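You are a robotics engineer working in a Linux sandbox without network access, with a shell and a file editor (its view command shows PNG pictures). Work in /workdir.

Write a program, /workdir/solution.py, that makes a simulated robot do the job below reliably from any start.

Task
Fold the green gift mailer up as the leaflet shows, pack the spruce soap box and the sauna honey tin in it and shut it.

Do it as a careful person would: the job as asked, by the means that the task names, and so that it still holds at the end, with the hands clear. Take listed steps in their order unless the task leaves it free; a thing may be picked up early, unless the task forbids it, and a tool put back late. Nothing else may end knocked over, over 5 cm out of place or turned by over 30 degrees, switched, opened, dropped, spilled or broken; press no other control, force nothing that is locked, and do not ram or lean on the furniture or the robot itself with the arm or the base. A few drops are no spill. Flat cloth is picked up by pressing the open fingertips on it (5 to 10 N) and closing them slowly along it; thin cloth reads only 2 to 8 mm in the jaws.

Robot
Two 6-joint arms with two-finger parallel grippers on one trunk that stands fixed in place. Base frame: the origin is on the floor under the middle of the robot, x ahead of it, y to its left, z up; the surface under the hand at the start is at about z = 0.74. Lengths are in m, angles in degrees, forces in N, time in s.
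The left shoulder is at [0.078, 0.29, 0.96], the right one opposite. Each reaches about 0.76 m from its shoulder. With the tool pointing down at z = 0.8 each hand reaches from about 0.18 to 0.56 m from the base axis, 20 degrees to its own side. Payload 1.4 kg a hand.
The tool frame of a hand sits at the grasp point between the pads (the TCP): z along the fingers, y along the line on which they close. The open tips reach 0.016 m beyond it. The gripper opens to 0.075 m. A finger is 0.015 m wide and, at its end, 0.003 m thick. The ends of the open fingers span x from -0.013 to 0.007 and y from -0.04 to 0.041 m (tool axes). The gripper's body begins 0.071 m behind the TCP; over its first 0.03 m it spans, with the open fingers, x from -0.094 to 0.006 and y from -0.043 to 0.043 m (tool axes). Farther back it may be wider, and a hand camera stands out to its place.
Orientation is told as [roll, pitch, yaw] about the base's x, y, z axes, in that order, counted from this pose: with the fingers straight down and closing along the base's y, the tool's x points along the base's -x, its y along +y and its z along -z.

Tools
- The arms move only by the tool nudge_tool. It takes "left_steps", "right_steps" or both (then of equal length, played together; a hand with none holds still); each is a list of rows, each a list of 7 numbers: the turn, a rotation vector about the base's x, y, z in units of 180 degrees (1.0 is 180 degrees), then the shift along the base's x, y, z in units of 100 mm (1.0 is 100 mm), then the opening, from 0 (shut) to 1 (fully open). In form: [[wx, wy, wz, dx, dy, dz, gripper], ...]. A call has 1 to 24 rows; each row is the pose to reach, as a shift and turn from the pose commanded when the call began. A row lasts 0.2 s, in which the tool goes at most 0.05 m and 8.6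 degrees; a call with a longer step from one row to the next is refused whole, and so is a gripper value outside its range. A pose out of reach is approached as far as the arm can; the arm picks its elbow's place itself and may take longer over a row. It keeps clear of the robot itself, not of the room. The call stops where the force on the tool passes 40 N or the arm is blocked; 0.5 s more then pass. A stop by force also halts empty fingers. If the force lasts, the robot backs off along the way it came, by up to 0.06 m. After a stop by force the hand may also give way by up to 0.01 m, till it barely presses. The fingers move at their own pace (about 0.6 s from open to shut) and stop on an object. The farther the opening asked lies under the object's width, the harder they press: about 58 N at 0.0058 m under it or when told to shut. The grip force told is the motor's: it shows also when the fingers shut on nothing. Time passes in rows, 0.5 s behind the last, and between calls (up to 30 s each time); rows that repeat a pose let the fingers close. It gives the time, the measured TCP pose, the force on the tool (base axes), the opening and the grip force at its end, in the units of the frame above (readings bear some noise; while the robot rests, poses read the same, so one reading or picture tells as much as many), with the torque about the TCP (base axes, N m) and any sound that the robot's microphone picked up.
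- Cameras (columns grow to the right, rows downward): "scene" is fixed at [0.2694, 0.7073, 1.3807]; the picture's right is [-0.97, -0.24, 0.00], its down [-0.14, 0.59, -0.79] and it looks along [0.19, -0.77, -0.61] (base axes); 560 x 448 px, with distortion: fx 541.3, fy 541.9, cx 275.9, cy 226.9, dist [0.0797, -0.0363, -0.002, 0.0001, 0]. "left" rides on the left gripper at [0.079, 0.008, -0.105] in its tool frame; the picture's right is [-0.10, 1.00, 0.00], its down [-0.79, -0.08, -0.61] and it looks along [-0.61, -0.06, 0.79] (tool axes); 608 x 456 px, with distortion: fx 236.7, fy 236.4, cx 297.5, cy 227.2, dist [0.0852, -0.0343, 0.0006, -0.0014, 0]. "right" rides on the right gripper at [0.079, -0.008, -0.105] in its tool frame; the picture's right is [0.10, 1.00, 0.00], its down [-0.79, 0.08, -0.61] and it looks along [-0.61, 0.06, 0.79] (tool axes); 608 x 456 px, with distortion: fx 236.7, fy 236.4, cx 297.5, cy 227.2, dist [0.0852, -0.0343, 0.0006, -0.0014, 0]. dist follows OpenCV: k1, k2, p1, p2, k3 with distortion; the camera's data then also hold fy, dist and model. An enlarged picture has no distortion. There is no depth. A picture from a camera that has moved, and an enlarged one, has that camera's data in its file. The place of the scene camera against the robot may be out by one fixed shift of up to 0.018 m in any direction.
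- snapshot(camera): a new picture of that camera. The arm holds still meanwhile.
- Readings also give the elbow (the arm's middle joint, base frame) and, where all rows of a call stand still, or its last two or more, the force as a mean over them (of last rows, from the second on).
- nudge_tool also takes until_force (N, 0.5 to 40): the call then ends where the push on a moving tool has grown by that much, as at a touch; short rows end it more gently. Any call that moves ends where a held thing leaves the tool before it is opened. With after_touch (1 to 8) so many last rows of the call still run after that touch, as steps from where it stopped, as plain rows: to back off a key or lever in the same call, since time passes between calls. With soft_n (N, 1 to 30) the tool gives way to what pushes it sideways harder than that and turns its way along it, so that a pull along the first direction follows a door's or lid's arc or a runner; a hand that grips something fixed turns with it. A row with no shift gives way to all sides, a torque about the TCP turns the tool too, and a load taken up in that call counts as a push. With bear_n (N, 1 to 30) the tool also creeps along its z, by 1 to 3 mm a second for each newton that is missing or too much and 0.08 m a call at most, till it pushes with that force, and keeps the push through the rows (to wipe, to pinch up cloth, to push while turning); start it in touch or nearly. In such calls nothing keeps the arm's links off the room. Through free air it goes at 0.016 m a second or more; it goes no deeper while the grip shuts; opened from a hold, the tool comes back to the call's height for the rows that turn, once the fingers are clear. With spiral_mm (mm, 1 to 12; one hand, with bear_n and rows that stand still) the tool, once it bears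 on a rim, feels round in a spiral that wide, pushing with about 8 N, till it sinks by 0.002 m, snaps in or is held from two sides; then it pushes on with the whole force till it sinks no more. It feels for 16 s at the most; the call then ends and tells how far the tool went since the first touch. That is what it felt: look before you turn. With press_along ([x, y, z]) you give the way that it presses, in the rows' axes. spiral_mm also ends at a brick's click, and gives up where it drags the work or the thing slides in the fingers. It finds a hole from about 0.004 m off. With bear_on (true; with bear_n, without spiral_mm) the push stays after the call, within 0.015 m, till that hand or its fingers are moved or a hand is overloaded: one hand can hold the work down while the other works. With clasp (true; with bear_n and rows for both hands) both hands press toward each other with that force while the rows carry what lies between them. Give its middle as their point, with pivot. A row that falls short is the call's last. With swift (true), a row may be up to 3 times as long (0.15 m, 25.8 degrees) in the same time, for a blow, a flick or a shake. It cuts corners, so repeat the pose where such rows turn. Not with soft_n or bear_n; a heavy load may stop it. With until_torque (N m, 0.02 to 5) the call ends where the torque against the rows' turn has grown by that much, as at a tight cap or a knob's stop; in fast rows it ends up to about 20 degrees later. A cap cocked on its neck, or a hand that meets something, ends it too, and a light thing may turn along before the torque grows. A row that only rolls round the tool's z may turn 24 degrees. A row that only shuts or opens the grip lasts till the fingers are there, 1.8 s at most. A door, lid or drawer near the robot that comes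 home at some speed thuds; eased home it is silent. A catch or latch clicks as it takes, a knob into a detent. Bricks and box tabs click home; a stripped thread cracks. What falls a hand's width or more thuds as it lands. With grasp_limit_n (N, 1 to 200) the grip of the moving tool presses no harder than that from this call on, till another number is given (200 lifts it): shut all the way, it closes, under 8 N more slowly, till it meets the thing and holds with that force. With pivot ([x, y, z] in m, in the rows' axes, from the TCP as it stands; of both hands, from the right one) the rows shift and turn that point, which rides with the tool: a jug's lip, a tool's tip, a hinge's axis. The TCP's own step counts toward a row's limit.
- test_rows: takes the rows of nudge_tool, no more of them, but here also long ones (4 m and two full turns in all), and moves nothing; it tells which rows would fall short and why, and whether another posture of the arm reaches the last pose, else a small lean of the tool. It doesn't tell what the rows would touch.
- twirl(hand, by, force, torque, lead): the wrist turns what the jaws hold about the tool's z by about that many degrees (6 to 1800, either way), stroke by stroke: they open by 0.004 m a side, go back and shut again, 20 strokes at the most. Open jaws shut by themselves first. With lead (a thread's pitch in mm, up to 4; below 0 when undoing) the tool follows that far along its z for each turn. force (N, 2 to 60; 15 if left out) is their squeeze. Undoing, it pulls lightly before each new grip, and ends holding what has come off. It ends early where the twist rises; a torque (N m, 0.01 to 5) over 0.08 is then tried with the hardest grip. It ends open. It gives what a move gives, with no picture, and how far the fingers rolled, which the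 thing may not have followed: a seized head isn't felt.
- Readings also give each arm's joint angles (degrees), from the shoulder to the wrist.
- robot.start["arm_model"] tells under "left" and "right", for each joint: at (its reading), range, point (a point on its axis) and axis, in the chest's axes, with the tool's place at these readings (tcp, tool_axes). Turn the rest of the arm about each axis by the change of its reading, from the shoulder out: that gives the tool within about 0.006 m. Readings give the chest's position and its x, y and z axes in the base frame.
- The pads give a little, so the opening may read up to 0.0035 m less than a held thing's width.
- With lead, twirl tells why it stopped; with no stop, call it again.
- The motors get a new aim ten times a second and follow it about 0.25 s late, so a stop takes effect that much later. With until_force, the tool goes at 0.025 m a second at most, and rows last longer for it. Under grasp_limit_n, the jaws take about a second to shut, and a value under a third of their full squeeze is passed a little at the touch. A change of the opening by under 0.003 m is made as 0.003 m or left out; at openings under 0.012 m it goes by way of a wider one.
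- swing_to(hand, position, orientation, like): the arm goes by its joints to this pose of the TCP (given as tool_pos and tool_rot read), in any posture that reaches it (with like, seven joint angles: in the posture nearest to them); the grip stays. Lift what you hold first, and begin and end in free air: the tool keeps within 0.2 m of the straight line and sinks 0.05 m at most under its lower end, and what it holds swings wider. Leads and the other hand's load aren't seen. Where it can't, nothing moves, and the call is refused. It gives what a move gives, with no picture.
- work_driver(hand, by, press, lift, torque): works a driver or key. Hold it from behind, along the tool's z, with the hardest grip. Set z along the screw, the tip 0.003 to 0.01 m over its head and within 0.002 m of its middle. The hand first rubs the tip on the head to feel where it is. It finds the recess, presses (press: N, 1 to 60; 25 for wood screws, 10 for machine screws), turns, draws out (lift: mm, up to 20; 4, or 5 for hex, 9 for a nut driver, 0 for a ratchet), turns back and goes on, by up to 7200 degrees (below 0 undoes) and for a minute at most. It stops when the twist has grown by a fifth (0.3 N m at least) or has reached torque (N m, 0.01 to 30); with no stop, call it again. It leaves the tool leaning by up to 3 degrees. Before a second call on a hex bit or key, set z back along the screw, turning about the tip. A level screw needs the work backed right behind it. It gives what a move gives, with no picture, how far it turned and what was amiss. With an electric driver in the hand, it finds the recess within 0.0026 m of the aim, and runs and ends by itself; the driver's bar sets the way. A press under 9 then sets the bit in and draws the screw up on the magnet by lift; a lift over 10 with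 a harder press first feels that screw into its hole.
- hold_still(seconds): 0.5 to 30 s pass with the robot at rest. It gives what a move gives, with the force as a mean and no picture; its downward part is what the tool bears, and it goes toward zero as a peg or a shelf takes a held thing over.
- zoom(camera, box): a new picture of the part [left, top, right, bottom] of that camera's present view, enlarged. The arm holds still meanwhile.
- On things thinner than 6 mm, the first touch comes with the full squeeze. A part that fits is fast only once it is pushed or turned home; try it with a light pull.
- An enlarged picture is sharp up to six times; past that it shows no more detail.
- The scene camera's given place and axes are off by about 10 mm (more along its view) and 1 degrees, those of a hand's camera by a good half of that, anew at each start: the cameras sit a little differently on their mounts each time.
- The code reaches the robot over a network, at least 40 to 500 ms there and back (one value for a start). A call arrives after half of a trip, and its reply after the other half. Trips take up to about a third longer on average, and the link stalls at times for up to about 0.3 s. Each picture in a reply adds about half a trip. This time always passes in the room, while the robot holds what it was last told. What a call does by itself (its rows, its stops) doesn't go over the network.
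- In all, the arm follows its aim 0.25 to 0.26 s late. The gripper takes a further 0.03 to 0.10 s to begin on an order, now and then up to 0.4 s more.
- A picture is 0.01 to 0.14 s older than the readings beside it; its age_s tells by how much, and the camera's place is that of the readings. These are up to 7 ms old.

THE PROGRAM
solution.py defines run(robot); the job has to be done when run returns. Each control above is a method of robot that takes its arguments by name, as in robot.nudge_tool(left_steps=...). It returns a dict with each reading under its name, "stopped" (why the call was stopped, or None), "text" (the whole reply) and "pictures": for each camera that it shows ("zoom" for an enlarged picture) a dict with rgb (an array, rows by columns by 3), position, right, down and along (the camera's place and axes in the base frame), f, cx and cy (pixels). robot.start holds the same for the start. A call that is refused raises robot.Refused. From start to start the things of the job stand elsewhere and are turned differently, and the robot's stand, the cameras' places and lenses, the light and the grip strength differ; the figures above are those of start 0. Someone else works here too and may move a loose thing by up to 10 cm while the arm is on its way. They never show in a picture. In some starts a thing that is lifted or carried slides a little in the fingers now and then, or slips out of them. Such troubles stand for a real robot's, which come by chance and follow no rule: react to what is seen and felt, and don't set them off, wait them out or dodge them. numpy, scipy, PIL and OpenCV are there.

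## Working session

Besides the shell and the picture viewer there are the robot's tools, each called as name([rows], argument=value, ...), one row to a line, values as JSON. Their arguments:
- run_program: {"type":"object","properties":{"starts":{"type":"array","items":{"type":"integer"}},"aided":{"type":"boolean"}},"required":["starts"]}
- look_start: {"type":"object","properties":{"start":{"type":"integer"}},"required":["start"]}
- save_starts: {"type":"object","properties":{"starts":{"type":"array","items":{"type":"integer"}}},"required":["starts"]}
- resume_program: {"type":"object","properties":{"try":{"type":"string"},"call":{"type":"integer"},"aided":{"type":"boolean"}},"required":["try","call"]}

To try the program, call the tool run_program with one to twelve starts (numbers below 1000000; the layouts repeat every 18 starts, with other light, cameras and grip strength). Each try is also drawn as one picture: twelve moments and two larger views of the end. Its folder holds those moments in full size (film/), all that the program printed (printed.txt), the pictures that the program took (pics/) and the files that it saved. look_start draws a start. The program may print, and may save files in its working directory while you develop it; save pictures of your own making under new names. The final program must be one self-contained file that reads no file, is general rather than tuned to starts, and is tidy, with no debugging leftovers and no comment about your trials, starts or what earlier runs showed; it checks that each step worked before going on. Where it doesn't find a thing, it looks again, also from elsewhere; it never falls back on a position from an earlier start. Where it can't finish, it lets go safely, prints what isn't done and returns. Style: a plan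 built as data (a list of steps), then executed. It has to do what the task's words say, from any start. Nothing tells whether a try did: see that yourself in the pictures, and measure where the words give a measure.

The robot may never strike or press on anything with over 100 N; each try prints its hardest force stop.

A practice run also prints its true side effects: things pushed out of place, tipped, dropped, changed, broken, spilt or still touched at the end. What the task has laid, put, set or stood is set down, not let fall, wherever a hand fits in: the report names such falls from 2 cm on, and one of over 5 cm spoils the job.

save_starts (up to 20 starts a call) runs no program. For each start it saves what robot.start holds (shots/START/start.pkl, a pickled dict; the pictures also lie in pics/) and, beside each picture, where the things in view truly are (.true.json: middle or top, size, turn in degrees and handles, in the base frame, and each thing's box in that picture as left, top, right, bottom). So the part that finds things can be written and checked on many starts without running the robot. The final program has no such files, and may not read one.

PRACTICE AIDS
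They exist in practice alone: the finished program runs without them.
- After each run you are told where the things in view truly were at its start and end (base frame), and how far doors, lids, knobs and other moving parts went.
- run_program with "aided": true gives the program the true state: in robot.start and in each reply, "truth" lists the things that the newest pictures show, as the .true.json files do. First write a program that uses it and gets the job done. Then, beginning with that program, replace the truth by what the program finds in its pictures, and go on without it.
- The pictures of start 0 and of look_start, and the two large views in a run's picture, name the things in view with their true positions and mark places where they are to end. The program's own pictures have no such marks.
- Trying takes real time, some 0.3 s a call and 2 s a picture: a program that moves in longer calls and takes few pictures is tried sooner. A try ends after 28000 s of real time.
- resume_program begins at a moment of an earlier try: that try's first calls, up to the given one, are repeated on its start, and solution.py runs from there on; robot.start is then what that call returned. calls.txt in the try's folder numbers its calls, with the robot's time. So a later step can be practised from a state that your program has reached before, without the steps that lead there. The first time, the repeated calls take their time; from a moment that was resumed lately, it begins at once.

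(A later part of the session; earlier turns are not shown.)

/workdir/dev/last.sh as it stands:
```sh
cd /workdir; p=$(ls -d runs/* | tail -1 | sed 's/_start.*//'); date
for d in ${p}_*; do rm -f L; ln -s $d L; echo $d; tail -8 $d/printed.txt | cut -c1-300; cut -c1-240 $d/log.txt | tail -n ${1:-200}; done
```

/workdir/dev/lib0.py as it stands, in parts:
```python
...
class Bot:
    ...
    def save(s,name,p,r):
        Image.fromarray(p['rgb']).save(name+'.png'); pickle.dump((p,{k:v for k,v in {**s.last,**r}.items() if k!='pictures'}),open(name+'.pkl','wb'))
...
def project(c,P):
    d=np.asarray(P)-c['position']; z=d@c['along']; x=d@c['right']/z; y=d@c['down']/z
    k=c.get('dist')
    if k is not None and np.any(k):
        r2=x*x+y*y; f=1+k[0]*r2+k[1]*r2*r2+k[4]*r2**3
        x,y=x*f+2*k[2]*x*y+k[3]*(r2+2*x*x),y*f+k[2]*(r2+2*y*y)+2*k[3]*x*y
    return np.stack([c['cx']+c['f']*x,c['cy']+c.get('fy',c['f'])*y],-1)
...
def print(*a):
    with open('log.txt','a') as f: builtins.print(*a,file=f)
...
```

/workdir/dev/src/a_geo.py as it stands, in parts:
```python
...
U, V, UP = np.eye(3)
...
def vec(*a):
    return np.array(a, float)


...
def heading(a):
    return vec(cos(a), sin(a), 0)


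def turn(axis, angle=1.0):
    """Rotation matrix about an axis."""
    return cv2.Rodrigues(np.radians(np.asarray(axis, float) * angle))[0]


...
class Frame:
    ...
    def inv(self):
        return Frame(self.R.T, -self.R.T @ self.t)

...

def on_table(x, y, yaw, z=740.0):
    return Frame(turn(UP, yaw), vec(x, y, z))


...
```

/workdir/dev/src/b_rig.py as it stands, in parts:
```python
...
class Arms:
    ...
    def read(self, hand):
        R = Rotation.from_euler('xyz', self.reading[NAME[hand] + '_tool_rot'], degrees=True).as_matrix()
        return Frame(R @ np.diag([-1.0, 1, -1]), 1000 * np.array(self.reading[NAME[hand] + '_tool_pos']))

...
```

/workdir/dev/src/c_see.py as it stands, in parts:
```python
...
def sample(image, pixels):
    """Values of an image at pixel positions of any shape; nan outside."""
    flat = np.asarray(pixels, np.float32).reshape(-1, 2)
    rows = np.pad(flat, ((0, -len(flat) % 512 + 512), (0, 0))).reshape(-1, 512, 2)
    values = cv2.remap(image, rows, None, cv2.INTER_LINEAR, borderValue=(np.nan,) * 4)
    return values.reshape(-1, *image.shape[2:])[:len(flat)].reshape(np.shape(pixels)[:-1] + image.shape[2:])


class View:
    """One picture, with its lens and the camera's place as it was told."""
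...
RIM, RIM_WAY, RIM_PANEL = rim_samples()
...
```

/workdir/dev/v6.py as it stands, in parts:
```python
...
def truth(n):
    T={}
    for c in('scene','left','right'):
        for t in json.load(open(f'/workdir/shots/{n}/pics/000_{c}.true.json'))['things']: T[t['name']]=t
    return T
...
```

run_program(starts=[1,4,9,12,15,17], aided=true)

```text
start 1: the program ran to its end; ended at 9 s after 9 calls; force stops 0; side effects: none; picture: runs/067_start1/film.png
truly, at the start (base frame, m): green gift mailer middle [0.377, -0.184, 0.741], turned -67.0 degrees; spruce soap box middle [0.517, 0.135, 0.753], turned 101.0 degrees; green gift mailer inside top [0.381, -0.182, 0.743], turned -67.0 degrees; sauna honey tin middle [0.425, 0.123, 0.753], turned 91.0 degrees; green gift mailer left front ear middle [0.259, -0.116, 0.741], turned to -0.0 degrees (shut 90.0, open 0.0); green gift mailer front wall middle [0.3, -0.216, 0.741], turned to 0.0 degrees (shut 90.0, open 0.0); green gift mailer left outer wall middle [0.331, -0.074, 0.741], turned to -0.0 degrees (shut 90.0, open 0.0); green gift mailer left wall top middle [0.318, -0.043, 0.741], turned to 0.0 degrees (shut 90.0, open 0.0); green gift mailer left inner wall middle [0.305, -0.012, 0.741], turned to 0.0 degrees (shut 90.0, open 0.0); green gift mailer left back ear middle [0.412, -0.051, 0.741], turned to 0.0 degrees (shut 90.0, open 0.0); green gift mailer back wall middle [0.455, -0.151, 0.741], turned to -0.0 degrees (shut 90.0, open 0.0); water jug middle [0.485, 0.67, 0.912], turned -70.0 degrees; green gift mailer right front ear middle [0.343, -0.316, 0.741], turned to -0.0 degrees (shut 90.0, open 0.0); green gift mailer right outer wall middle [0.423, -0.294, 0.741],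 turned to -0.0 degrees (shut 90.0, open 0.0); green gift mailer right wall top middle [0.437, -0.325, 0.741], turned to 0.0 degrees (shut 90.0, open 0.0); green gift mailer right back ear middle [0.496, -0.252, 0.741], turned to 0.0 degrees (shut 90.0, open 0.0)
truly, at the end (base frame, m): green gift mailer middle [0.377, -0.184, 0.741], turned -67.0 degrees; spruce soap box middle [0.517, 0.135, 0.753], turned 101.0 degrees; green gift mailer inside top [0.381, -0.182, 0.743], turned -67.0 degrees; sauna honey tin middle [0.425, 0.123, 0.753], turned 91.0 degrees; green gift mailer right front ear middle [0.343, -0.316, 0.741], turned to -0.0 degrees (shut 90.0, open 0.0); green gift mailer right outer wall middle [0.423, -0.294, 0.741], turned to -0.0 degrees (shut 90.0, open 0.0); green gift mailer right wall top middle [0.437, -0.325, 0.741], turned to 0.0 degrees (shut 90.0, open 0.0); green gift mailer right inner wall middle [0.449, -0.355, 0.741], turned to 0.0 degrees (shut 90.0, open 0.0); green gift mailer left inner wall middle [0.305, -0.012, 0.741], turned to 0.0 degrees (shut 90.0, open 0.0); green gift mailer left wall top middle [0.318, -0.043, 0.741], turned to 0.0 degrees (shut 90.0, open 0.0); green gift mailer front wall middle [0.3, -0.216, 0.741], turned to 0.0 degrees (shut 90.0, open 0.0); green gift mailer right back ear middle [0.496, -0.252, 0.741], turned to 0.0 degrees (shut 90.0, open 0.0); green gift mailer left outer wall middle [0.331, -0.074, 0.741], turned to -0.0 degrees (shut 90.0, open 0.0); green gift mailer left back ear middle [0.412, -0.051, 0.741], turned to 0.0 degrees (shut 90.0, open 0.0); small order tray middle [0.473, 0.129, 0.745], turned 97.0 degrees; green gift mailer back wall middle [0.455, -0.151, 0.741], turned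 to -0.0 degrees (shut 90.0, open 0.0)
truly, parts that move: green gift mailer left front ear turns from 90 (shut) to 0 (open) degrees: -0 at the start, -0 to -0 on the way, -0 at the end; green gift mailer front wall turns from 90 (shut) to 0 (open) degrees: 0 at the start, 0 to 0 on the way, 0 at the end; green gift mailer left outer wall turns from 90 (shut) to 0 (open) degrees: -0 at the start, -0 to -0 on the way, -0 at the end; green gift mailer left wall top turns from 90 (shut) to 0 (open) degrees: 0 at the start, 0 to 0 on the way, 0 at the end; green gift mailer left inner wall turns from 90 (shut) to 0 (open) degrees: 0 at the start, 0 to 0 on the way, 0 at the end; green gift mailer left back ear turns from 90 (shut) to 0 (open) degrees: 0 at the start, 0 to 0 on the way, 0 at the end; green gift mailer back wall turns from 90 (shut) to 0 (open) degrees: -0 at the start, -0 to -0 on the way, -0 at the end; green gift mailer right front ear turns from 90 (shut) to 0 (open) degrees: -0 at the start, -0 to -0 on the way, -0 at the end

start 4: the program ran to its end; ended at 8 s after 9 calls; force stops 0; side effects: none; picture: runs/067_start4/film.png
truly, at the start (base frame, m): green gift mailer middle [0.296, -0.153, 0.741], turned -62.0 degrees; spruce soap box middle [0.368, 0.132, 0.753], turned -5.0 degrees; green gift mailer inside top [0.299, -0.151, 0.743], turned -62.0 degrees; sauna honey tin middle [0.383, 0.224, 0.753], turned -15.0 degrees; small order tray middle [0.375, 0.176, 0.745], turned -9.0 degrees; green gift mailer left lid wing middle [0.397, 0.013, 0.741], turned to 0.0 degrees (shut 90.0, open 0.0); green gift mailer left back ear middle [0.318, -0.018, 0.741], turned to 0.0 degrees (shut 90.0, open 0.0); green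 gift mailer left inner wall middle [0.208, 0.011, 0.741], turned to 0.0 degrees (shut 90.0, open 0.0); green gift mailer left wall top middle [0.223, -0.019, 0.741], turned to 0.0 degrees (shut 90.0, open 0.0); green gift mailer back wall middle [0.37, -0.113, 0.741], turned to -0.0 degrees (shut 90.0, open 0.0); green gift mailer left outer wall middle [0.239, -0.048, 0.741], turned to -0.0 degrees (shut 90.0, open 0.0); green gift mailer front wall middle [0.221, -0.193, 0.741], turned to 0.0 degrees (shut 90.0, open 0.0); green gift mailer right outer wall middle [0.352, -0.258, 0.741], turned to -0.0 degrees (shut 90.0, open 0.0); green gift mailer right back ear middle [0.42, -0.21, 0.741], turned to 0.0 degrees (shut 90.0, open 0.0); green gift mailer left front ear middle [0.171, -0.097, 0.741], turned to -0.0 degrees (shut 90.0, open 0.0); green gift mailer lid middle [0.443, -0.074, 0.741], turned to -0.0 degrees (shut 90.0, open 0.0)
truly, at the end (base frame, m): green gift mailer middle [0.296, -0.153, 0.741], turned -62.0 degrees; spruce soap box middle [0.368, 0.132, 0.753], turned -5.0 degrees; green gift mailer inside top [0.299, -0.151, 0.743], turned -62.0 degrees; sauna honey tin middle [0.383, 0.224, 0.753], turned -15.0 degrees; green gift mailer right inner wall middle [0.383, -0.318, 0.741], turned to 0.0 degrees (shut 90.0, open 0.0); green gift mailer right wall top middle [0.368, -0.288, 0.741], turned to 0.0 degrees (shut 90.0, open 0.0); green gift mailer left lid wing middle [0.397, 0.013, 0.741], turned to 0.0 degrees (shut 90.0, open 0.0); green gift mailer left back ear middle [0.318, -0.018, 0.741], turned to 0.0 degrees (shut 90.0, open 0.0); green gift mailer right outer wall middle [0.352, -0.258, 0.741], turned to -0.0 degrees (shut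 90.0, open 0.0); small order tray middle [0.375, 0.176, 0.745], turned -9.0 degrees; green gift mailer right front ear middle [0.273, -0.288, 0.741], turned to -0.0 degrees (shut 90.0, open 0.0); green gift mailer right back ear middle [0.42, -0.21, 0.741], turned to 0.0 degrees (shut 90.0, open 0.0); green gift mailer left wall top middle [0.223, -0.019, 0.741], turned to 0.0 degrees (shut 90.0, open 0.0); green gift mailer left inner wall middle [0.208, 0.011, 0.741], turned to 0.0 degrees (shut 90.0, open 0.0); green gift mailer left outer wall middle [0.239, -0.048, 0.741], turned to -0.0 degrees (shut 90.0, open 0.0); green gift mailer lid middle [0.443, -0.074, 0.741], turned to -0.0 degrees (shut 90.0, open 0.0)
truly, parts that move: green gift mailer left lid wing turns from 90 (shut) to 0 (open) degrees: 0 at the start, 0 to 0 on the way, 0 at the end; green gift mailer left back ear turns from 90 (shut) to 0 (open) degrees: 0 at the start, 0 to 0 on the way, 0 at the end; green gift mailer left inner wall turns from 90 (shut) to 0 (open) degrees: 0 at the start, 0 to 0 on the way, 0 at the end; green gift mailer left wall top turns from 90 (shut) to 0 (open) degrees: 0 at the start, 0 to 0 on the way, 0 at the end; green gift mailer back wall turns from 90 (shut) to 0 (open) degrees: -0 at the start, -0 to -0 on the way, -0 at the end; green gift mailer left outer wall turns from 90 (shut) to 0 (open) degrees: -0 at the start, -0 to -0 on the way, -0 at the end; green gift mailer front wall turns from 90 (shut) to 0 (open) degrees: 0 at the start, 0 to 0 on the way, 0 at the end; green gift mailer right outer wall turns from 90 (shut) to 0 (open) degrees: -0 at the start, -0 to -0 on the way, -0 at the end

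start 9: the program ran to its end; ended at 9 s after 9 calls; force stops 0; side effects: none; picture: runs/067_start9/film.png
truly, at the start (base frame, m): green gift mailer middle [0.376, -0.231, 0.741], turned -76.0 degrees; spruce soap box middle [0.473, 0.122, 0.753], turned -99.0 degrees; green gift mailer inside top [0.38, -0.23, 0.743], turned -76.0 degrees; sauna honey tin middle [0.563, 0.101, 0.753], turned -109.0 degrees; green gift mailer front wall middle [0.294, -0.251, 0.741], turned to 0.0 degrees (shut 90.0, open 0.0); green gift mailer left front ear middle [0.269, -0.145, 0.741], turned to -0.0 degrees (shut 90.0, open 0.0); green gift mailer left outer wall middle [0.348, -0.115, 0.741], turned to -0.0 degrees (shut 90.0, open 0.0); green gift mailer back wall middle [0.458, -0.211, 0.741], turned to -0.0 degrees (shut 90.0, open 0.0); green gift mailer right front ear middle [0.321, -0.356, 0.741], turned to -0.0 degrees (shut 90.0, open 0.0); green gift mailer left wall top middle [0.34, -0.082, 0.741], turned to 0.0 degrees (shut 90.0, open 0.0); green gift mailer right outer wall middle [0.404, -0.346, 0.741], turned to -0.0 degrees (shut 90.0, open 0.0); green gift mailer left back ear middle [0.431, -0.106, 0.741], turned to 0.0 degrees (shut 90.0, open 0.0); green gift mailer left inner wall middle [0.332, -0.05, 0.741], turned to 0.0 degrees (shut 90.0, open 0.0); green gift mailer right wall top middle [0.412, -0.379, 0.741], turned to 0.0 degrees (shut 90.0, open 0.0); green gift mailer right back ear middle [0.482, -0.317, 0.741], turned to 0.0 degrees (shut 90.0, open 0.0); green gift mailer right inner wall middle [0.42, -0.412, 0.741], turned to 0.0 degrees (shut 90.0, open 0.0)
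truly, at the end (base frame, m): green gift mailer middle [0.376, -0.231, 0.741], turned -76.0 degrees; spruce soap box middle [0.473, 0.122, 0.753], turned -99.0 degrees; green gift mailer inside top [0.38, -0.23, 0.743], turned -76.0 degrees; sauna honey tin middle [0.563, 0.101, 0.753], turned -109.0 degrees; green gift mailer right outer wall middle [0.404, -0.346, 0.741], turned to -0.0 degrees (shut 90.0, open 0.0); green gift mailer right front ear middle [0.321, -0.356, 0.741], turned to -0.0 degrees (shut 90.0, open 0.0); green gift mailer right wall top middle [0.412, -0.379, 0.741], turned to 0.0 degrees (shut 90.0, open 0.0); green gift mailer right inner wall middle [0.42, -0.412, 0.741], turned to 0.0 degrees (shut 90.0, open 0.0); green gift mailer front wall middle [0.294, -0.251, 0.741], turned to 0.0 degrees (shut 90.0, open 0.0); green gift mailer right back ear middle [0.482, -0.317, 0.741], turned to 0.0 degrees (shut 90.0, open 0.0); green gift mailer left inner wall middle [0.332, -0.05, 0.741], turned to 0.0 degrees (shut 90.0, open 0.0); green gift mailer back wall middle [0.458, -0.211, 0.741], turned to -0.0 degrees (shut 90.0, open 0.0); green gift mailer left wall top middle [0.34, -0.082, 0.741], turned to 0.0 degrees (shut 90.0, open 0.0); green gift mailer left outer wall middle [0.348, -0.115, 0.741], turned to -0.0 degrees (shut 90.0, open 0.0); small order tray middle [0.516, 0.112, 0.745], turned -103.0 degrees; green gift mailer left back ear middle [0.431, -0.106, 0.741], turned to 0.0 degrees (shut 90.0, open 0.0)
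truly, parts that move: green gift mailer front wall turns from 90 (shut) to 0 (open) degrees: 0 at the start, 0 to 0 on the way, 0 at the end; green gift mailer left front ear turns from 90 (shut) to 0 (open) degrees: -0 at the start, -0 to -0 on the way, -0 at the end; green gift mailer left outer wall turns from 90 (shut) to 0 (open) degrees: -0 at the start, -0 to -0 on the way, -0 at the end; green gift mailer back wall turns from 90 (shut) to 0 (open) degrees: -0 at the start, -0 to -0 on the way, -0 at the end; green gift mailer right front ear turns from 90 (shut) to 0 (open) degrees: -0 at the start, -0 to -0 on the way, -0 at the end; green gift mailer left wall top turns from 90 (shut) to 0 (open) degrees: 0 at the start, 0 to 0 on the way, 0 at the end; green gift mailer right outer wall turns from 90 (shut) to 0 (open) degrees: -0 at the start, -0 to -0 on the way, -0 at the end; green gift mailer left back ear turns from 90 (shut) to 0 (open) degrees: 0 at the start, 0 to 0 on the way, 0 at the end

start 12: the program ran to its end; ended at 8 s after 9 calls; force stops 0; side effects: none; picture: runs/067_start12/film.png
truly, at the start (base frame, m): green gift mailer middle [0.388, -0.031, 0.741], turned -112.0 degrees; spruce soap box middle [0.525, 0.338, 0.753], turned -114.0 degrees; green gift mailer inside top [0.392, -0.033, 0.743], turned -112.0 degrees; sauna honey tin middle [0.607, 0.294, 0.753], turned -124.0 degrees; green gift mailer left front ear middle [0.352, 0.101, 0.741], turned to -0.0 degrees (shut 90.0, open 0.0); green gift mailer left inner wall middle [0.458, 0.141, 0.741], turned to 0.0 degrees (shut 90.0, open 0.0); green gift mailer right inner wall middle [0.318, -0.204, 0.741], turned to 0.0 degrees (shut 90.0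, open 0.0); green gift mailer left wall top middle [0.445, 0.11, 0.741], turned to 0.0 degrees (shut 90.0, open 0.0); green gift mailer left outer wall middle [0.433, 0.079, 0.741], turned to -0.0 degrees (shut 90.0, open 0.0); green gift mailer right wall top middle [0.33, -0.173, 0.741], turned to 0.0 degrees (shut 90.0, open 0.0); green gift mailer front wall middle [0.31, 0.0, 0.741], turned to 0.0 degrees (shut 90.0, open 0.0); green gift mailer right outer wall middle [0.343, -0.142, 0.741], turned to -0.0 degrees (shut 90.0, open 0.0); small order tray middle [0.565, 0.317, 0.745], turned -118.0 degrees; green gift mailer right back ear middle [0.424, -0.163, 0.741], turned to 0.0 degrees (shut 90.0, open 0.0); green gift mailer left back ear middle [0.506, 0.038, 0.741], turned to 0.0 degrees (shut 90.0, open 0.0); green gift mailer right front ear middle [0.27, -0.101, 0.741], turned to -0.0 degrees (shut 90.0, open 0.0)
truly, at the end (base frame, m): green gift mailer middle [0.388, -0.031, 0.741], turned -112.0 degrees; spruce soap box middle [0.525, 0.338, 0.753], turned -114.0 degrees; green gift mailer inside top [0.392, -0.033, 0.743], turned -112.0 degrees; sauna honey tin middle [0.607, 0.294, 0.753], turned -124.0 degrees; green gift mailer left front ear middle [0.352, 0.101, 0.741], turned to -0.0 degrees (shut 90.0, open 0.0); green gift mailer front wall middle [0.31, 0.0, 0.741], turned to 0.0 degrees (shut 90.0, open 0.0); green gift mailer left outer wall middle [0.433, 0.079, 0.741], turned to -0.0 degrees (shut 90.0, open 0.0); green gift mailer left wall top middle [0.445, 0.11, 0.741], turned to 0.0 degrees (shut 90.0, open 0.0); green gift mailer left inner wall middle [0.458, 0.141, 0.741], turned to 0.0 degrees (shut 90.0, open 0.0);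 green gift mailer right inner wall middle [0.318, -0.204, 0.741], turned to 0.0 degrees (shut 90.0, open 0.0); green gift mailer left back ear middle [0.506, 0.038, 0.741], turned to 0.0 degrees (shut 90.0, open 0.0); green gift mailer right wall top middle [0.33, -0.173, 0.741], turned to 0.0 degrees (shut 90.0, open 0.0); green gift mailer right back ear middle [0.424, -0.163, 0.741], turned to 0.0 degrees (shut 90.0, open 0.0); green gift mailer back wall middle [0.466, -0.063, 0.741], turned to -0.0 degrees (shut 90.0, open 0.0); green gift mailer right front ear middle [0.27, -0.101, 0.741], turned to -0.0 degrees (shut 90.0, open 0.0); green gift mailer right outer wall middle [0.343, -0.142, 0.741], turned to -0.0 degrees (shut 90.0, open 0.0)
truly, parts that move: green gift mailer left front ear turns from 90 (shut) to 0 (open) degrees: -0 at the start, -0 to -0 on the way, -0 at the end; green gift mailer left inner wall turns from 90 (shut) to 0 (open) degrees: 0 at the start, 0 to 0 on the way, 0 at the end; green gift mailer right inner wall turns from 90 (shut) to 0 (open) degrees: 0 at the start, 0 to 0 on the way, 0 at the end; green gift mailer left wall top turns from 90 (shut) to 0 (open) degrees: 0 at the start, 0 to 0 on the way, 0 at the end; green gift mailer left outer wall turns from 90 (shut) to 0 (open) degrees: -0 at the start, -0 to -0 on the way, -0 at the end; green gift mailer right wall top turns from 90 (shut) to 0 (open) degrees: 0 at the start, 0 to 0 on the way, 0 at the end; green gift mailer front wall turns from 90 (shut) to 0 (open) degrees: 0 at the start, 0 to 0 on the way, 0 at the end; green gift mailer right outer wall turns from 90 (shut) to 0 (open) degrees: -0 at the start, -0 to -0 on the way, -0 at the end

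start 15: the program ran to its end; ended at 6 s after 9 calls; force stops 0; side effects: none; picture: runs/067_start15/film.png
truly, at the start (base frame, m): green gift mailer middle [0.429, -0.152, 0.741], turned -126.0 degrees; spruce soap box middle [0.507, 0.226, 0.753], turned 101.0 degrees; green gift mailer inside top [0.432, -0.154, 0.743], turned -126.0 degrees; sauna honey tin middle [0.415, 0.214, 0.753], turned 91.0 degrees; green gift mailer front wall middle [0.36, -0.103, 0.741], turned to 0.0 degrees (shut 90.0, open 0.0); green gift mailer right front ear middle [0.298, -0.192, 0.741], turned to -0.0 degrees (shut 90.0, open 0.0); green gift mailer right outer wall middle [0.36, -0.248, 0.741], turned to -0.0 degrees (shut 90.0, open 0.0); green gift mailer left front ear middle [0.424, -0.015, 0.741], turned to -0.0 degrees (shut 90.0, open 0.0); green gift mailer right wall top middle [0.34, -0.276, 0.741], turned to 0.0 degrees (shut 90.0, open 0.0); green gift mailer right inner wall middle [0.321, -0.303, 0.741], turned to 0.0 degrees (shut 90.0, open 0.0); green gift mailer left outer wall middle [0.498, -0.055, 0.741], turned to -0.0 degrees (shut 90.0, open 0.0); green gift mailer back wall middle [0.498, -0.201, 0.741], turned to -0.0 degrees (shut 90.0, open 0.0); green gift mailer right back ear middle [0.433, -0.288, 0.741], turned to 0.0 degrees (shut 90.0, open 0.0); green gift mailer left wall top middle [0.518, -0.027, 0.741], turned to 0.0 degrees (shut 90.0, open 0.0); green gift mailer left back ear middle [0.56, -0.111, 0.741], turned to 0.0 degrees (shut 90.0, open 0.0); green gift mailer left inner wall middle [0.537, 0.0, 0.741], turned to 0.0 degrees (shut 90.0, open 0.0)
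truly, at the end (base frame, m): green gift mailer middle [0.429, -0.152, 0.741], turned -126.0 degrees; spruce soap box middle [0.507, 0.226, 0.753], turned 101.0 degrees; green gift mailer inside top [0.432, -0.154, 0.743], turned -126.0 degrees; sauna honey tin middle [0.415, 0.214, 0.753], turned 91.0 degrees; green gift mailer right inner wall middle [0.321, -0.303, 0.741], turned to 0.0 degrees (shut 90.0, open 0.0); green gift mailer right wall top middle [0.34, -0.276, 0.741], turned to 0.0 degrees (shut 90.0, open 0.0); green gift mailer right back ear middle [0.433, -0.288, 0.741], turned to 0.0 degrees (shut 90.0, open 0.0); green gift mailer right outer wall middle [0.36, -0.248, 0.741], turned to -0.0 degrees (shut 90.0, open 0.0); green gift mailer right lid wing middle [0.508, -0.33, 0.741], turned to 0.0 degrees (shut 90.0, open 0.0); green gift mailer left front ear middle [0.424, -0.015, 0.741], turned to -0.0 degrees (shut 90.0, open 0.0); green gift mailer right front ear middle [0.298, -0.192, 0.741], turned to -0.0 degrees (shut 90.0, open 0.0); green gift mailer back wall middle [0.498, -0.201, 0.741], turned to -0.0 degrees (shut 90.0, open 0.0); green gift mailer front wall middle [0.36, -0.103, 0.741], turned to 0.0 degrees (shut 90.0, open 0.0); small order tray middle [0.462, 0.22, 0.745], turned 97.0 degrees; green gift mailer lid middle [0.565, -0.249, 0.741], turned to -0.0 degrees (shut 90.0, open 0.0); green gift mailer left outer wall middle [0.498, -0.055, 0.741], turned to -0.0 degrees (shut 90.0, open 0.0)
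truly, parts that move: green gift mailer front wall turns from 90 (shut) to 0 (open) degrees: 0 at the start, 0 to 0 on the way, 0 at the end; green gift mailer right front ear turns from 90 (shut) to 0 (open) degrees: -0 at the start, -0 to -0 on the way, -0 at the end; green gift mailer right outer wall turns from 90 (shut) to 0 (open) degrees: -0 at the start, -0 to -0 on the way, -0 at the end; green gift mailer left front ear turns from 90 (shut) to 0 (open) degrees: -0 at the start, -0 to -0 on the way, -0 at the end; green gift mailer right wall top turns from 90 (shut) to 0 (open) degrees: 0 at the start, 0 to 0 on the way, 0 at the end; green gift mailer right inner wall turns from 90 (shut) to 0 (open) degrees: 0 at the start, 0 to 0 on the way, 0 at the end; green gift mailer left outer wall turns from 90 (shut) to 0 (open) degrees: -0 at the start, -0 to -0 on the way, -0 at the end; green gift mailer back wall turns from 90 (shut) to 0 (open) degrees: -0 at the start, -0 to -0 on the way, -0 at the end

start 17: the program ran to its end; ended at 8 s after 9 calls; force stops 0; side effects: none; picture: runs/067_start17/film.png
truly, at the start (base frame, m): green gift mailer middle [0.384, -0.171, 0.741], turned -88.0 degrees; spruce soap box middle [0.39, 0.144, 0.753], turned -112.0 degrees; green gift mailer inside top [0.388, -0.171, 0.743], turned -88.0 degrees; sauna honey tin middle [0.474, 0.103, 0.753], turned -122.0 degrees; water jug middle [0.485, 0.67, 0.912], turned -70.0 degrees; green gift mailer front wall middle [0.3, -0.174, 0.741], turned to 0.0 degrees (shut 90.0, open 0.0); green gift mailer left front ear middle [0.297, -0.065, 0.741], turned to -0.0 degrees (shut 90.0, open 0.0); green gift mailer left outer wall middle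 [0.38, -0.052, 0.741], turned to -0.0 degrees (shut 90.0, open 0.0); green gift mailer right front ear middle [0.305, -0.283, 0.741], turned to -0.0 degrees (shut 90.0, open 0.0); green gift mailer left wall top middle [0.378, -0.018, 0.741], turned to 0.0 degrees (shut 90.0, open 0.0); green gift mailer back wall middle [0.468, -0.168, 0.741], turned to -0.0 degrees (shut 90.0, open 0.0); green gift mailer right outer wall middle [0.388, -0.29, 0.741], turned to -0.0 degrees (shut 90.0, open 0.0); green gift mailer left inner wall middle [0.377, 0.015, 0.741], turned to 0.0 degrees (shut 90.0, open 0.0); green gift mailer left back ear middle [0.463, -0.059, 0.741], turned to 0.0 degrees (shut 90.0, open 0.0); green gift mailer right wall top middle [0.389, -0.324, 0.741], turned to 0.0 degrees (shut 90.0, open 0.0); green gift mailer right back ear middle [0.471, -0.277, 0.741], turned to 0.0 degrees (shut 90.0, open 0.0)
truly, at the end (base frame, m): green gift mailer middle [0.384, -0.171, 0.741], turned -88.0 degrees; spruce soap box middle [0.39, 0.144, 0.753], turned -112.0 degrees; green gift mailer inside top [0.388, -0.171, 0.743], turned -88.0 degrees; sauna honey tin middle [0.474, 0.103, 0.753], turned -122.0 degrees; green gift mailer right wall top middle [0.389, -0.324, 0.741], turned to 0.0 degrees (shut 90.0, open 0.0); green gift mailer right inner wall middle [0.39, -0.357, 0.741], turned to 0.0 degrees (shut 90.0, open 0.0); green gift mailer right outer wall middle [0.388, -0.29, 0.741], turned to -0.0 degrees (shut 90.0, open 0.0); green gift mailer left inner wall middle [0.377, 0.015, 0.741], turned to 0.0 degrees (shut 90.0, open 0.0); green gift mailer right front ear middle [0.305, -0.283, 0.741], turned to -0.0 degrees (shut 90.0, open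 0.0); green gift mailer left wall top middle [0.378, -0.018, 0.741], turned to 0.0 degrees (shut 90.0, open 0.0); small order tray middle [0.431, 0.124, 0.745], turned -116.0 degrees; green gift mailer right back ear middle [0.471, -0.277, 0.741], turned to 0.0 degrees (shut 90.0, open 0.0); green gift mailer left outer wall middle [0.38, -0.052, 0.741], turned to -0.0 degrees (shut 90.0, open 0.0); green gift mailer left front ear middle [0.297, -0.065, 0.741], turned to -0.0 degrees (shut 90.0, open 0.0); green gift mailer left back ear middle [0.463, -0.059, 0.741], turned to 0.0 degrees (shut 90.0, open 0.0); green gift mailer front wall middle [0.3, -0.174, 0.741], turned to 0.0 degrees (shut 90.0, open 0.0)
truly, parts that move: green gift mailer front wall turns from 90 (shut) to 0 (open) degrees: 0 at the start, 0 to 0 on the way, 0 at the end; green gift mailer left front ear turns from 90 (shut) to 0 (open) degrees: -0 at the start, -0 to -0 on the way, -0 at the end; green gift mailer left outer wall turns from 90 (shut) to 0 (open) degrees: -0 at the start, -0 to -0 on the way, -0 at the end; green gift mailer right front ear turns from 90 (shut) to 0 (open) degrees: -0 at the start, -0 to -0 on the way, -0 at the end; green gift mailer left wall top turns from 90 (shut) to 0 (open) degrees: 0 at the start, 0 to 0 on the way, 0 at the end; green gift mailer back wall turns from 90 (shut) to 0 (open) degrees: -0 at the start, -0 to -0 on the way, -0 at the end; green gift mailer right outer wall turns from 90 (shut) to 0 (open) degrees: -0 at the start, -0 to -0 on the way, -0 at the end; green gift mailer left inner wall turns from 90 (shut) to 0 (open) degrees: 0 at the start, 0 to 0 on the way, 0 at the end
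```

```bash
sh /workdir/dev/last.sh | grep -v look | tr '\n' ';' | cut -c1-2500
```

```text
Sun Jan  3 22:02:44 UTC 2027;runs/067_start1;-1 0.98 [ 370.4 -191.6   20.3];1 0.99 [ 371.2 -192.8   20.8];-1 0.87 [ 370.6 -190.5   20.7];1 0.99 [ 373.4 -190.5   20.3];-1 0.98 [ 375.4 -191.4   20.7];1 1.0 [ 375.7 -192.3   20.9];runs/067_start12;-1 0.96 [382.4 -29.3 -21.4];1 0.98 [382.1 -33.1 -21.3];-1 0.97 [381.5 -31.4 -21.8];1 1.01 [380.8 -31.5 -21.8];-1 0.96 [380.8 -31.9 -21.7];1 0.9 [379.8 -31.7 -21.6];runs/067_start15;-1 0.92 [ 424.4 -151.1  -36.6];1 0.98 [ 424.6 -154.9  -36.1];-1 0.94 [ 424.9 -155.8  -36. ];1 0.97 [ 426.1 -154.2  -36.1];-1 0.97 [ 425.6 -155.2  -36. ];1 0.98 [ 426.3 -160.4  -35.1];runs/067_start17;-1 0.97 [ 377.  -172.3    1.6];1 0.88 [ 376.9 -172.5    1. ];-1 0.88 [ 380.7 -170.1    1.5];1 0.99 [ 378.4 -171.     1.9];-1 0.88 [ 381.5 -168.5    2.2];1 1.01 [ 380.2 -167.1    2.5];runs/067_start4;-1 0.92 [ 281.2 -150.4   29. ];1 0.97 [ 283.7 -153.4   26. ];-1 0.91 [ 283.2 -151.8   26. ];1 0.97 [ 282.9 -152.    26.1];-1 0.95 [ 282.5 -152.5   26.1];1 0.98 [ 283.5 -154.4   26.1];runs/067_start9;-1 0.93 [ 374.6 -232.7   16.2];1 0.97 [ 375.9 -234.5   13.7];-1 0.91 [ 373.2 -233.2   13.4];1 1.02 [ 376.9 -233.4   12.8];-1 0.88 [ 376.5 -232.5   12.7];1 0.98 [ 376.7 -232.3   12.8];
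```

```bash
cd /workdir/dev; cat > v7.py <<'E'
__name__='x'; exec(open('/workdir/dev/v6.py').read())
from PIL import Image
def revive(o):
    if isinstance(o,dict):
        d={k:revive(v) for k,v in o.items() if k!='__c'}
        if '__c' not in o: return d
        x=object.__new__(globals()[o['__c']]); x.__dict__=d; return x
    return type(o)(map(revive,o)) if isinstance(o,(list,tuple)) else o
def survey(n):
    vs,tr,sc=revive(pickle.load(open(f'/workdir/runs/067_start{n}/survey.pkl','rb')))
    return [(View(dict(rgb=v['rgb'],f=v['focal'][0],fy=v['focal'][1],cx=v['centre'][0],cy=v['centre'][1],dist=v['dist'],right=U,down=V,along=UP,position=(0,0,0))),e,w) for v,e,w,s in vs]
E
python3 - <<'E'
exec(open('v7.py').read())
X,Y=np.mgrid[760:100:-4,450:-500:-4]; G=np.dstack([X,Y,X*0+740.])
rows=[]
for n in (1,4,9,12,15,17):
    r=[]
    for v,e,w in survey(n):
        P=e.inv(G); im=np.nan_to_num(sample(v.rgb,v.project(P))); im[P[...,2]<20]=0; r.append(im)
    A=np.array(r); best=A[A.max(-1).argmax(0),np.arange(A.shape[1])[:,None],np.arange(A.shape[2])].copy()
    p=on_table(360,-140,-16)(RIM); best[np.clip(((760-p[:,0])/4).astype(int),0,164),((450-p[:,1])/4).astype(int)]=(0,0,255)
    rows.append(np.hstack(r+[best]))
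Image.fromarray(np.vstack(rows).astype(np.uint8)).save('/workdir/v/m.png')
E
```

```text
(no output)
```

View /workdir/v/m.png

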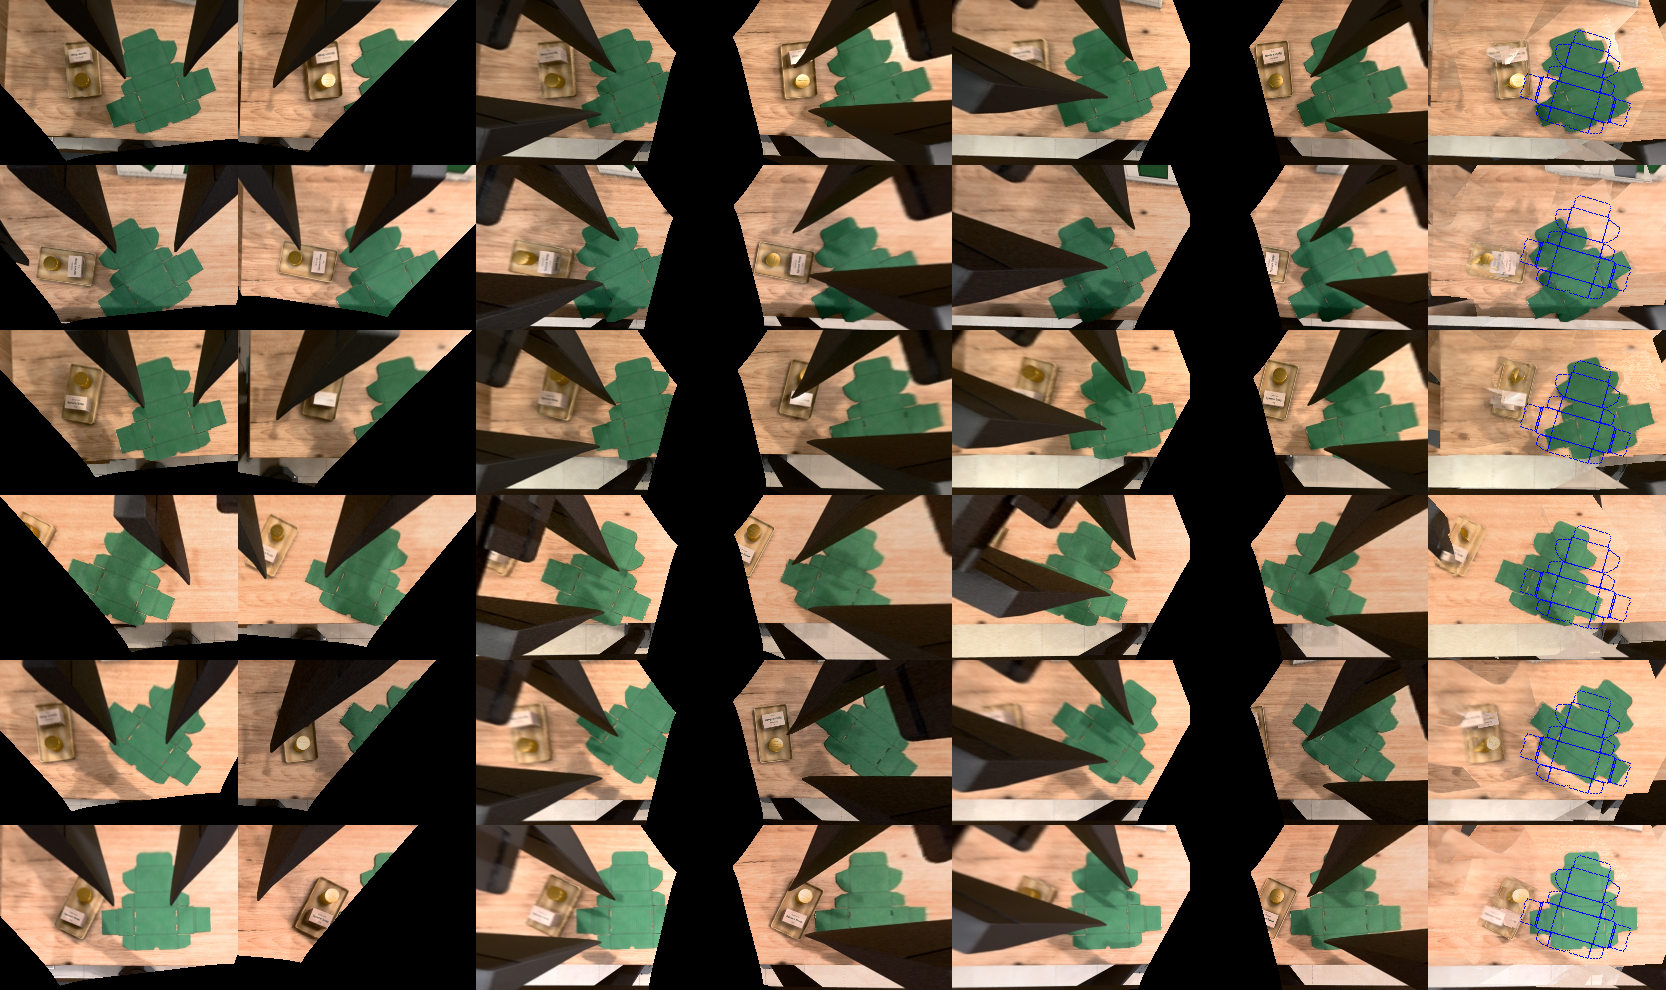

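```bash
cd /workdir/dev; cat > src/e_things.py <<'E'


# ---------------------------------------------------------------- the things to pack, and their tray
def tints(view):
    """How blue and how yellow each pixel is beside the table; the mailer counts as neither."""
    r, g, b = cv2.split(np.log(cv2.GaussianBlur(view.rgb, (0, 0), 0.8) + 6))
    blue, yellow = b - g, g - r - 0.9 * (b - g)
    wood = (view.bright > 110) & (r - g > 0.15)
    mailer = cv2.morphologyEx((view.greenness > 0.1).astype(np.uint8), cv2.MORPH_OPEN, np.ones((5, 5))) > 0
    return [np.where(mailer, -0.3, tint - (np.median(tint[wood]) if wood.sum() > 5000 else usual)).astype(np.float32)
            for tint, usual in ((blue, -0.25), (yellow, -0.05))]


class Thing:
    """A flat thing, round if it has no length, that is told by its outline in one of the tints."""

    def __init__(self, name, length, width, height, tint, span, contrast):
        self.name, self.width, self.height, self.round = name, width, height, length is None
        self.tint, self.span, self.contrast = tint, span, contrast
        if self.round:
            self.outward = np.array([heading(a) for a in range(0, 360, 15)])
            self.rim = self.outward * width / 2
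        else:
            self.outward = np.repeat([U, V, -U, -V], 6, 0)
            along = np.cross(UP, self.outward) * np.tile(np.linspace(-0.8, 0.8, 6), 4)[:, None]
            self.rim = (self.outward + along) * vec(length, width, 0) / 2

    def shade(self, view):
        return np.clip(tints(view)[self.tint], *self.span)

    def spot(self, views, near=None):
        """Roughly where its top lies in (view, camera) pairs, or None."""
        cell, margin, top = 3.0, 50, TABLE + 3 + self.height
        x0, x1, y0, y1 = (180, 700, -400, 480) if near is None else np.repeat(near[:2], 2) + (-120, 120, -120, 120)
        x, y = np.mgrid[x0 - margin * cell:x1 + margin * cell:cell, y0 - margin * cell:y1 + margin * cell:cell]
        total, count = np.zeros(x.shape), np.zeros(x.shape)
        for view, eye in views:
            points = eye.inv(np.dstack([x, y, np.full(x.shape, top)]))
            lit = np.where((view.bright > 50) | (view.greenness > 0.1), self.shade(view), np.nan)
            values = sample(lit, view.project(points))
            weight = np.isfinite(values) * (points[..., 2] > 50) * (300 / np.linalg.norm(points, axis=2)) ** 2
            total, count = total + np.nan_to_num(values) * weight, count + weight
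        total, count = (cv2.GaussianBlur(a, (0, 0), 0.8) for a in (total, count))
        plan = np.where(count > 0.05, total / np.maximum(count, 0.05), np.nan).astype(np.float32)

        def shifted(by):
            i, j = np.round(by[:2] / cell).astype(int) + margin
            return plan[i:i + len(x) - 2 * margin, j:j + x.shape[1] - 2 * margin]

        best, place = self.contrast, None
        for yaw in range(0, 1 if self.round else 180, 6):
            R = turn(UP, yaw)
            steps = np.nan_to_num([shifted(R @ (p - 6 * n)) - shifted(R @ (p + 10 * n))
                                   for p, n in zip(self.rim, self.outward)])
            score = np.sort(steps, 0)[3:12].mean(0)
            i, j = np.add(np.unravel_index(score.argmax(), score.shape), margin)
            if score.max() > best:
                best, place = score.max(), on_table(x[i, j], y[i, j], yaw, top)
        self.score = best
        return place

    def fit(self, view, eye, place):
        """Fits its outline in one view, beginning at a place of its top. Gives that place, or None."""
        shade, first = self.shade(view), vec(*place.t[:2], place.yaw, place.t[2])
        x = first.copy()
        for reach in (14, 8, 4):
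            seen = eye.inv @ on_table(*x)
            facing = np.sum(seen(self.rim) * (self.outward @ seen.R.T), 1) < 0
            rim = self.rim - np.outer(facing & self.round, UP) * self.height
            pixels = view.project(seen(rim))
            way = view.project(seen(rim + np.cross(UP, self.outward))) - pixels
            normals = way[:, ::-1] * (-1, 1) / np.linalg.norm(way, axis=1, keepdims=True)
            offsets = np.arange(-reach - 2, reach + 2.1, 0.5)
            lines = sample(shade, pixels[:, None] + normals[:, None] * offsets[:, None])
            drop = np.nan_to_num(lines[:, :-8] + lines[:, 2:-6] - lines[:, 6:-2] - lines[:, 8:]) / 2
            found = drop.max(1) > self.contrast
            edges = pixels + normals * offsets[4:-4][drop.argmax(1)][:, None]

            def misses(x):
                off = np.sum((view.project((eye.inv @ on_table(*x))(rim)) - edges) * normals, 1)
                return np.r_[off[found], (x - first) / (30, 30, 20, 1.5)]

            x = least_squares(misses, x, loss='soft_l1').x
        self.share = np.sum(np.abs(misses(x)[:-4]) < 2) / len(rim)
        return on_table(*x) if self.share > 0.6 else None


SOAP = Thing('spruce soap box', 80, 50, 19, 0, (-0.15, 0.25), 0.06)
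TIN = Thing('sauna honey tin', None, 54, 18, 1, (0.1, 0.6), 0.08)
TRAY = Thing('tray', 220, 130, 6, 1, (0.0, 0.16), 0.03)
E
sed -i 's/def on_table(x, y, yaw, z=740.0)/def on_table(x, y, yaw, z=TABLE)/; s/^NAME = {LEFT.*/&\nTABLE = 740.0/' src/a_geo.py
cat > v8.py <<'E'
exec(open('v7.py').read()); exec(open('src/e_things.py').read())
import time
TR={1:(473,129,97),9:(516,112,-103),15:(462,220,97),17:(431,124,-116),4:(375,176,-9),12:(565,317,-118)}
def er(th,p,n):
    if p is None: return '--'
    t=truth(n).get(th.name); c,yaw=(np.array(t['centre'])*1000+[0,0,9.5],t['yaw']) if t else (vec(*TR[n][:2],749),TR[n][2]+90)
    return ','.join(f'{v:.0f}' for v in p.t-c)+('' if th.round else f'/{(p.yaw-yaw+90)%180-90:.0f}')
for n in TR:
    S=[(v,e) for v,e,w in survey(n)]
    for th in (SOAP,TIN,TRAY):
        t=time.time(); p=th.spot(S); o=f'{n} {th.name[:6]} {th.score:.2f} {er(th,p,n)} {time.time()-t:.1f}s |'
        if th is not TRAY:
          for v,e in S:
            q=th.spot([(v,e)]); o+=f' {th.score:.2f}'
            if q: r=th.fit(v,e,q); o+=f' {th.share:.1f} {er(th,r or q,n)}'
            o+=' |'
        print(o)
E
python3 v8.py
```

```text
1 spruce 0.18 5,-16,-0/1 0.4s | 0.23 0.8 5,-21,2/-2 | 0.11 0.9 -1,-11,0/-1 | 0.14 0.5 8,-31,-0/-11 | 0.08 0.6 4,-12,-0/-2 | 0.08 0.7 13,-38,1/-8 | 0.24 1.0 4,-14,-1/-1 |
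1 sauna  0.23 1,-7,-2 0.1s | 0.37 1.0 6,-11,-2 | 0.17 0.5 -14,14,-2 | 0.31 1.0 6,-8,-2 | 0.16 0.8 6,-9,-2 | 0.08 | 0.37 0.9 6,-12,-2 |
1 tray 0.09 1,-10,0/-1 0.4s |
9 spruce 0.19 1,0,-0/-3 0.4s | 0.19 0.5 -17,-6,-0/9 | 0.24 1.0 -7,5,3/-0 | 0.15 0.8 -6,-29,2/-2 | 0.27 0.9 1,-1,1/-0 | 0.06 | 0.22 0.9 2,-5,-4/-0 |
9 sauna  0.25 -5,0,-2 0.1s | 0.34 1.0 -16,6,-2 | 0.08 | 0.08 | 0.08 | 0.30 1.0 9,-1,-1 | 0.42 1.0 -0,-5,-2 |
9 tray 0.09 -3,1,0/1 0.4s |
15 spruce 0.20 3,-5,-0/1 0.4s | 0.19 0.8 -21,-34,29/1 | 0.06 | 0.08 0.6 0,-17,-0/1 | 0.24 1.0 -4,1,7/-1 | 0.06 | 0.06 |
15 sauna  0.19 -4,4,-2 0.1s | 0.41 1.0 4,7,-2 | 0.08 | 0.26 1.0 -1,5,-1 | 0.22 0.8 3,-2,-2 | 0.08 | 0.08 |
15 tray 0.09 0,-2,0/-1 0.4s |
17 spruce 0.18 -6,5,-0/-2 0.4s | 0.19 0.7 -13,-19,12/-0 | 0.20 1.0 -9,5,1/-1 | 0.10 0.7 -10,-48,20/2 | 0.23 1.0 -6,3,2/-0 | 0.06 | 0.06 |
17 sauna  0.16 -9,10,-2 0.1s | 0.43 1.0 -4,-0,-2 | 0.18 0.6 -11,6,-1 | 0.36 1.0 3,4,-2 | 0.08 | 0.11 0.8 4,6,-1 | 0.29 0.9 -7,5,-2 |
17 tray 0.07 -5,4,0/2 0.4s |
4 spruce 0.19 -5,-1,-0/5 0.4s | 0.20 0.9 -22,-2,5/2 | 0.22 1.0 -8,-3,6/-2 | 0.16 0.5 -2,2,-0/5 | 0.22 1.0 -5,3,2/-2 | 0.06 | 0.12 0.8 -5,-4,1/-2 |
4 sauna  0.25 -5,-3,-2 0.1s | 0.39 1.0 -21,5,-2 | 0.45 1.0 -2,-6,-2 | 0.25 1.0 2,4,-1 | 0.28 0.8 -2,-2,-1 | 0.08 | 0.08 |
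4 tray 0.09 -3,-3,0/-3 0.4s |
12 spruce 0.06 -- 0.4s | 0.06 | 0.06 | 0.06 | 0.06 | 0.06 | 0.06 |
12 sauna  0.37 -19,-1,-2 0.1s | 0.08 | 0.41 1.0 -12,0,-2 | 0.08 | 0.39 1.0 -9,1,-2 | 0.08 | 0.08 |
12 tray 0.07 -13,0,0/-2 0.5s |
```

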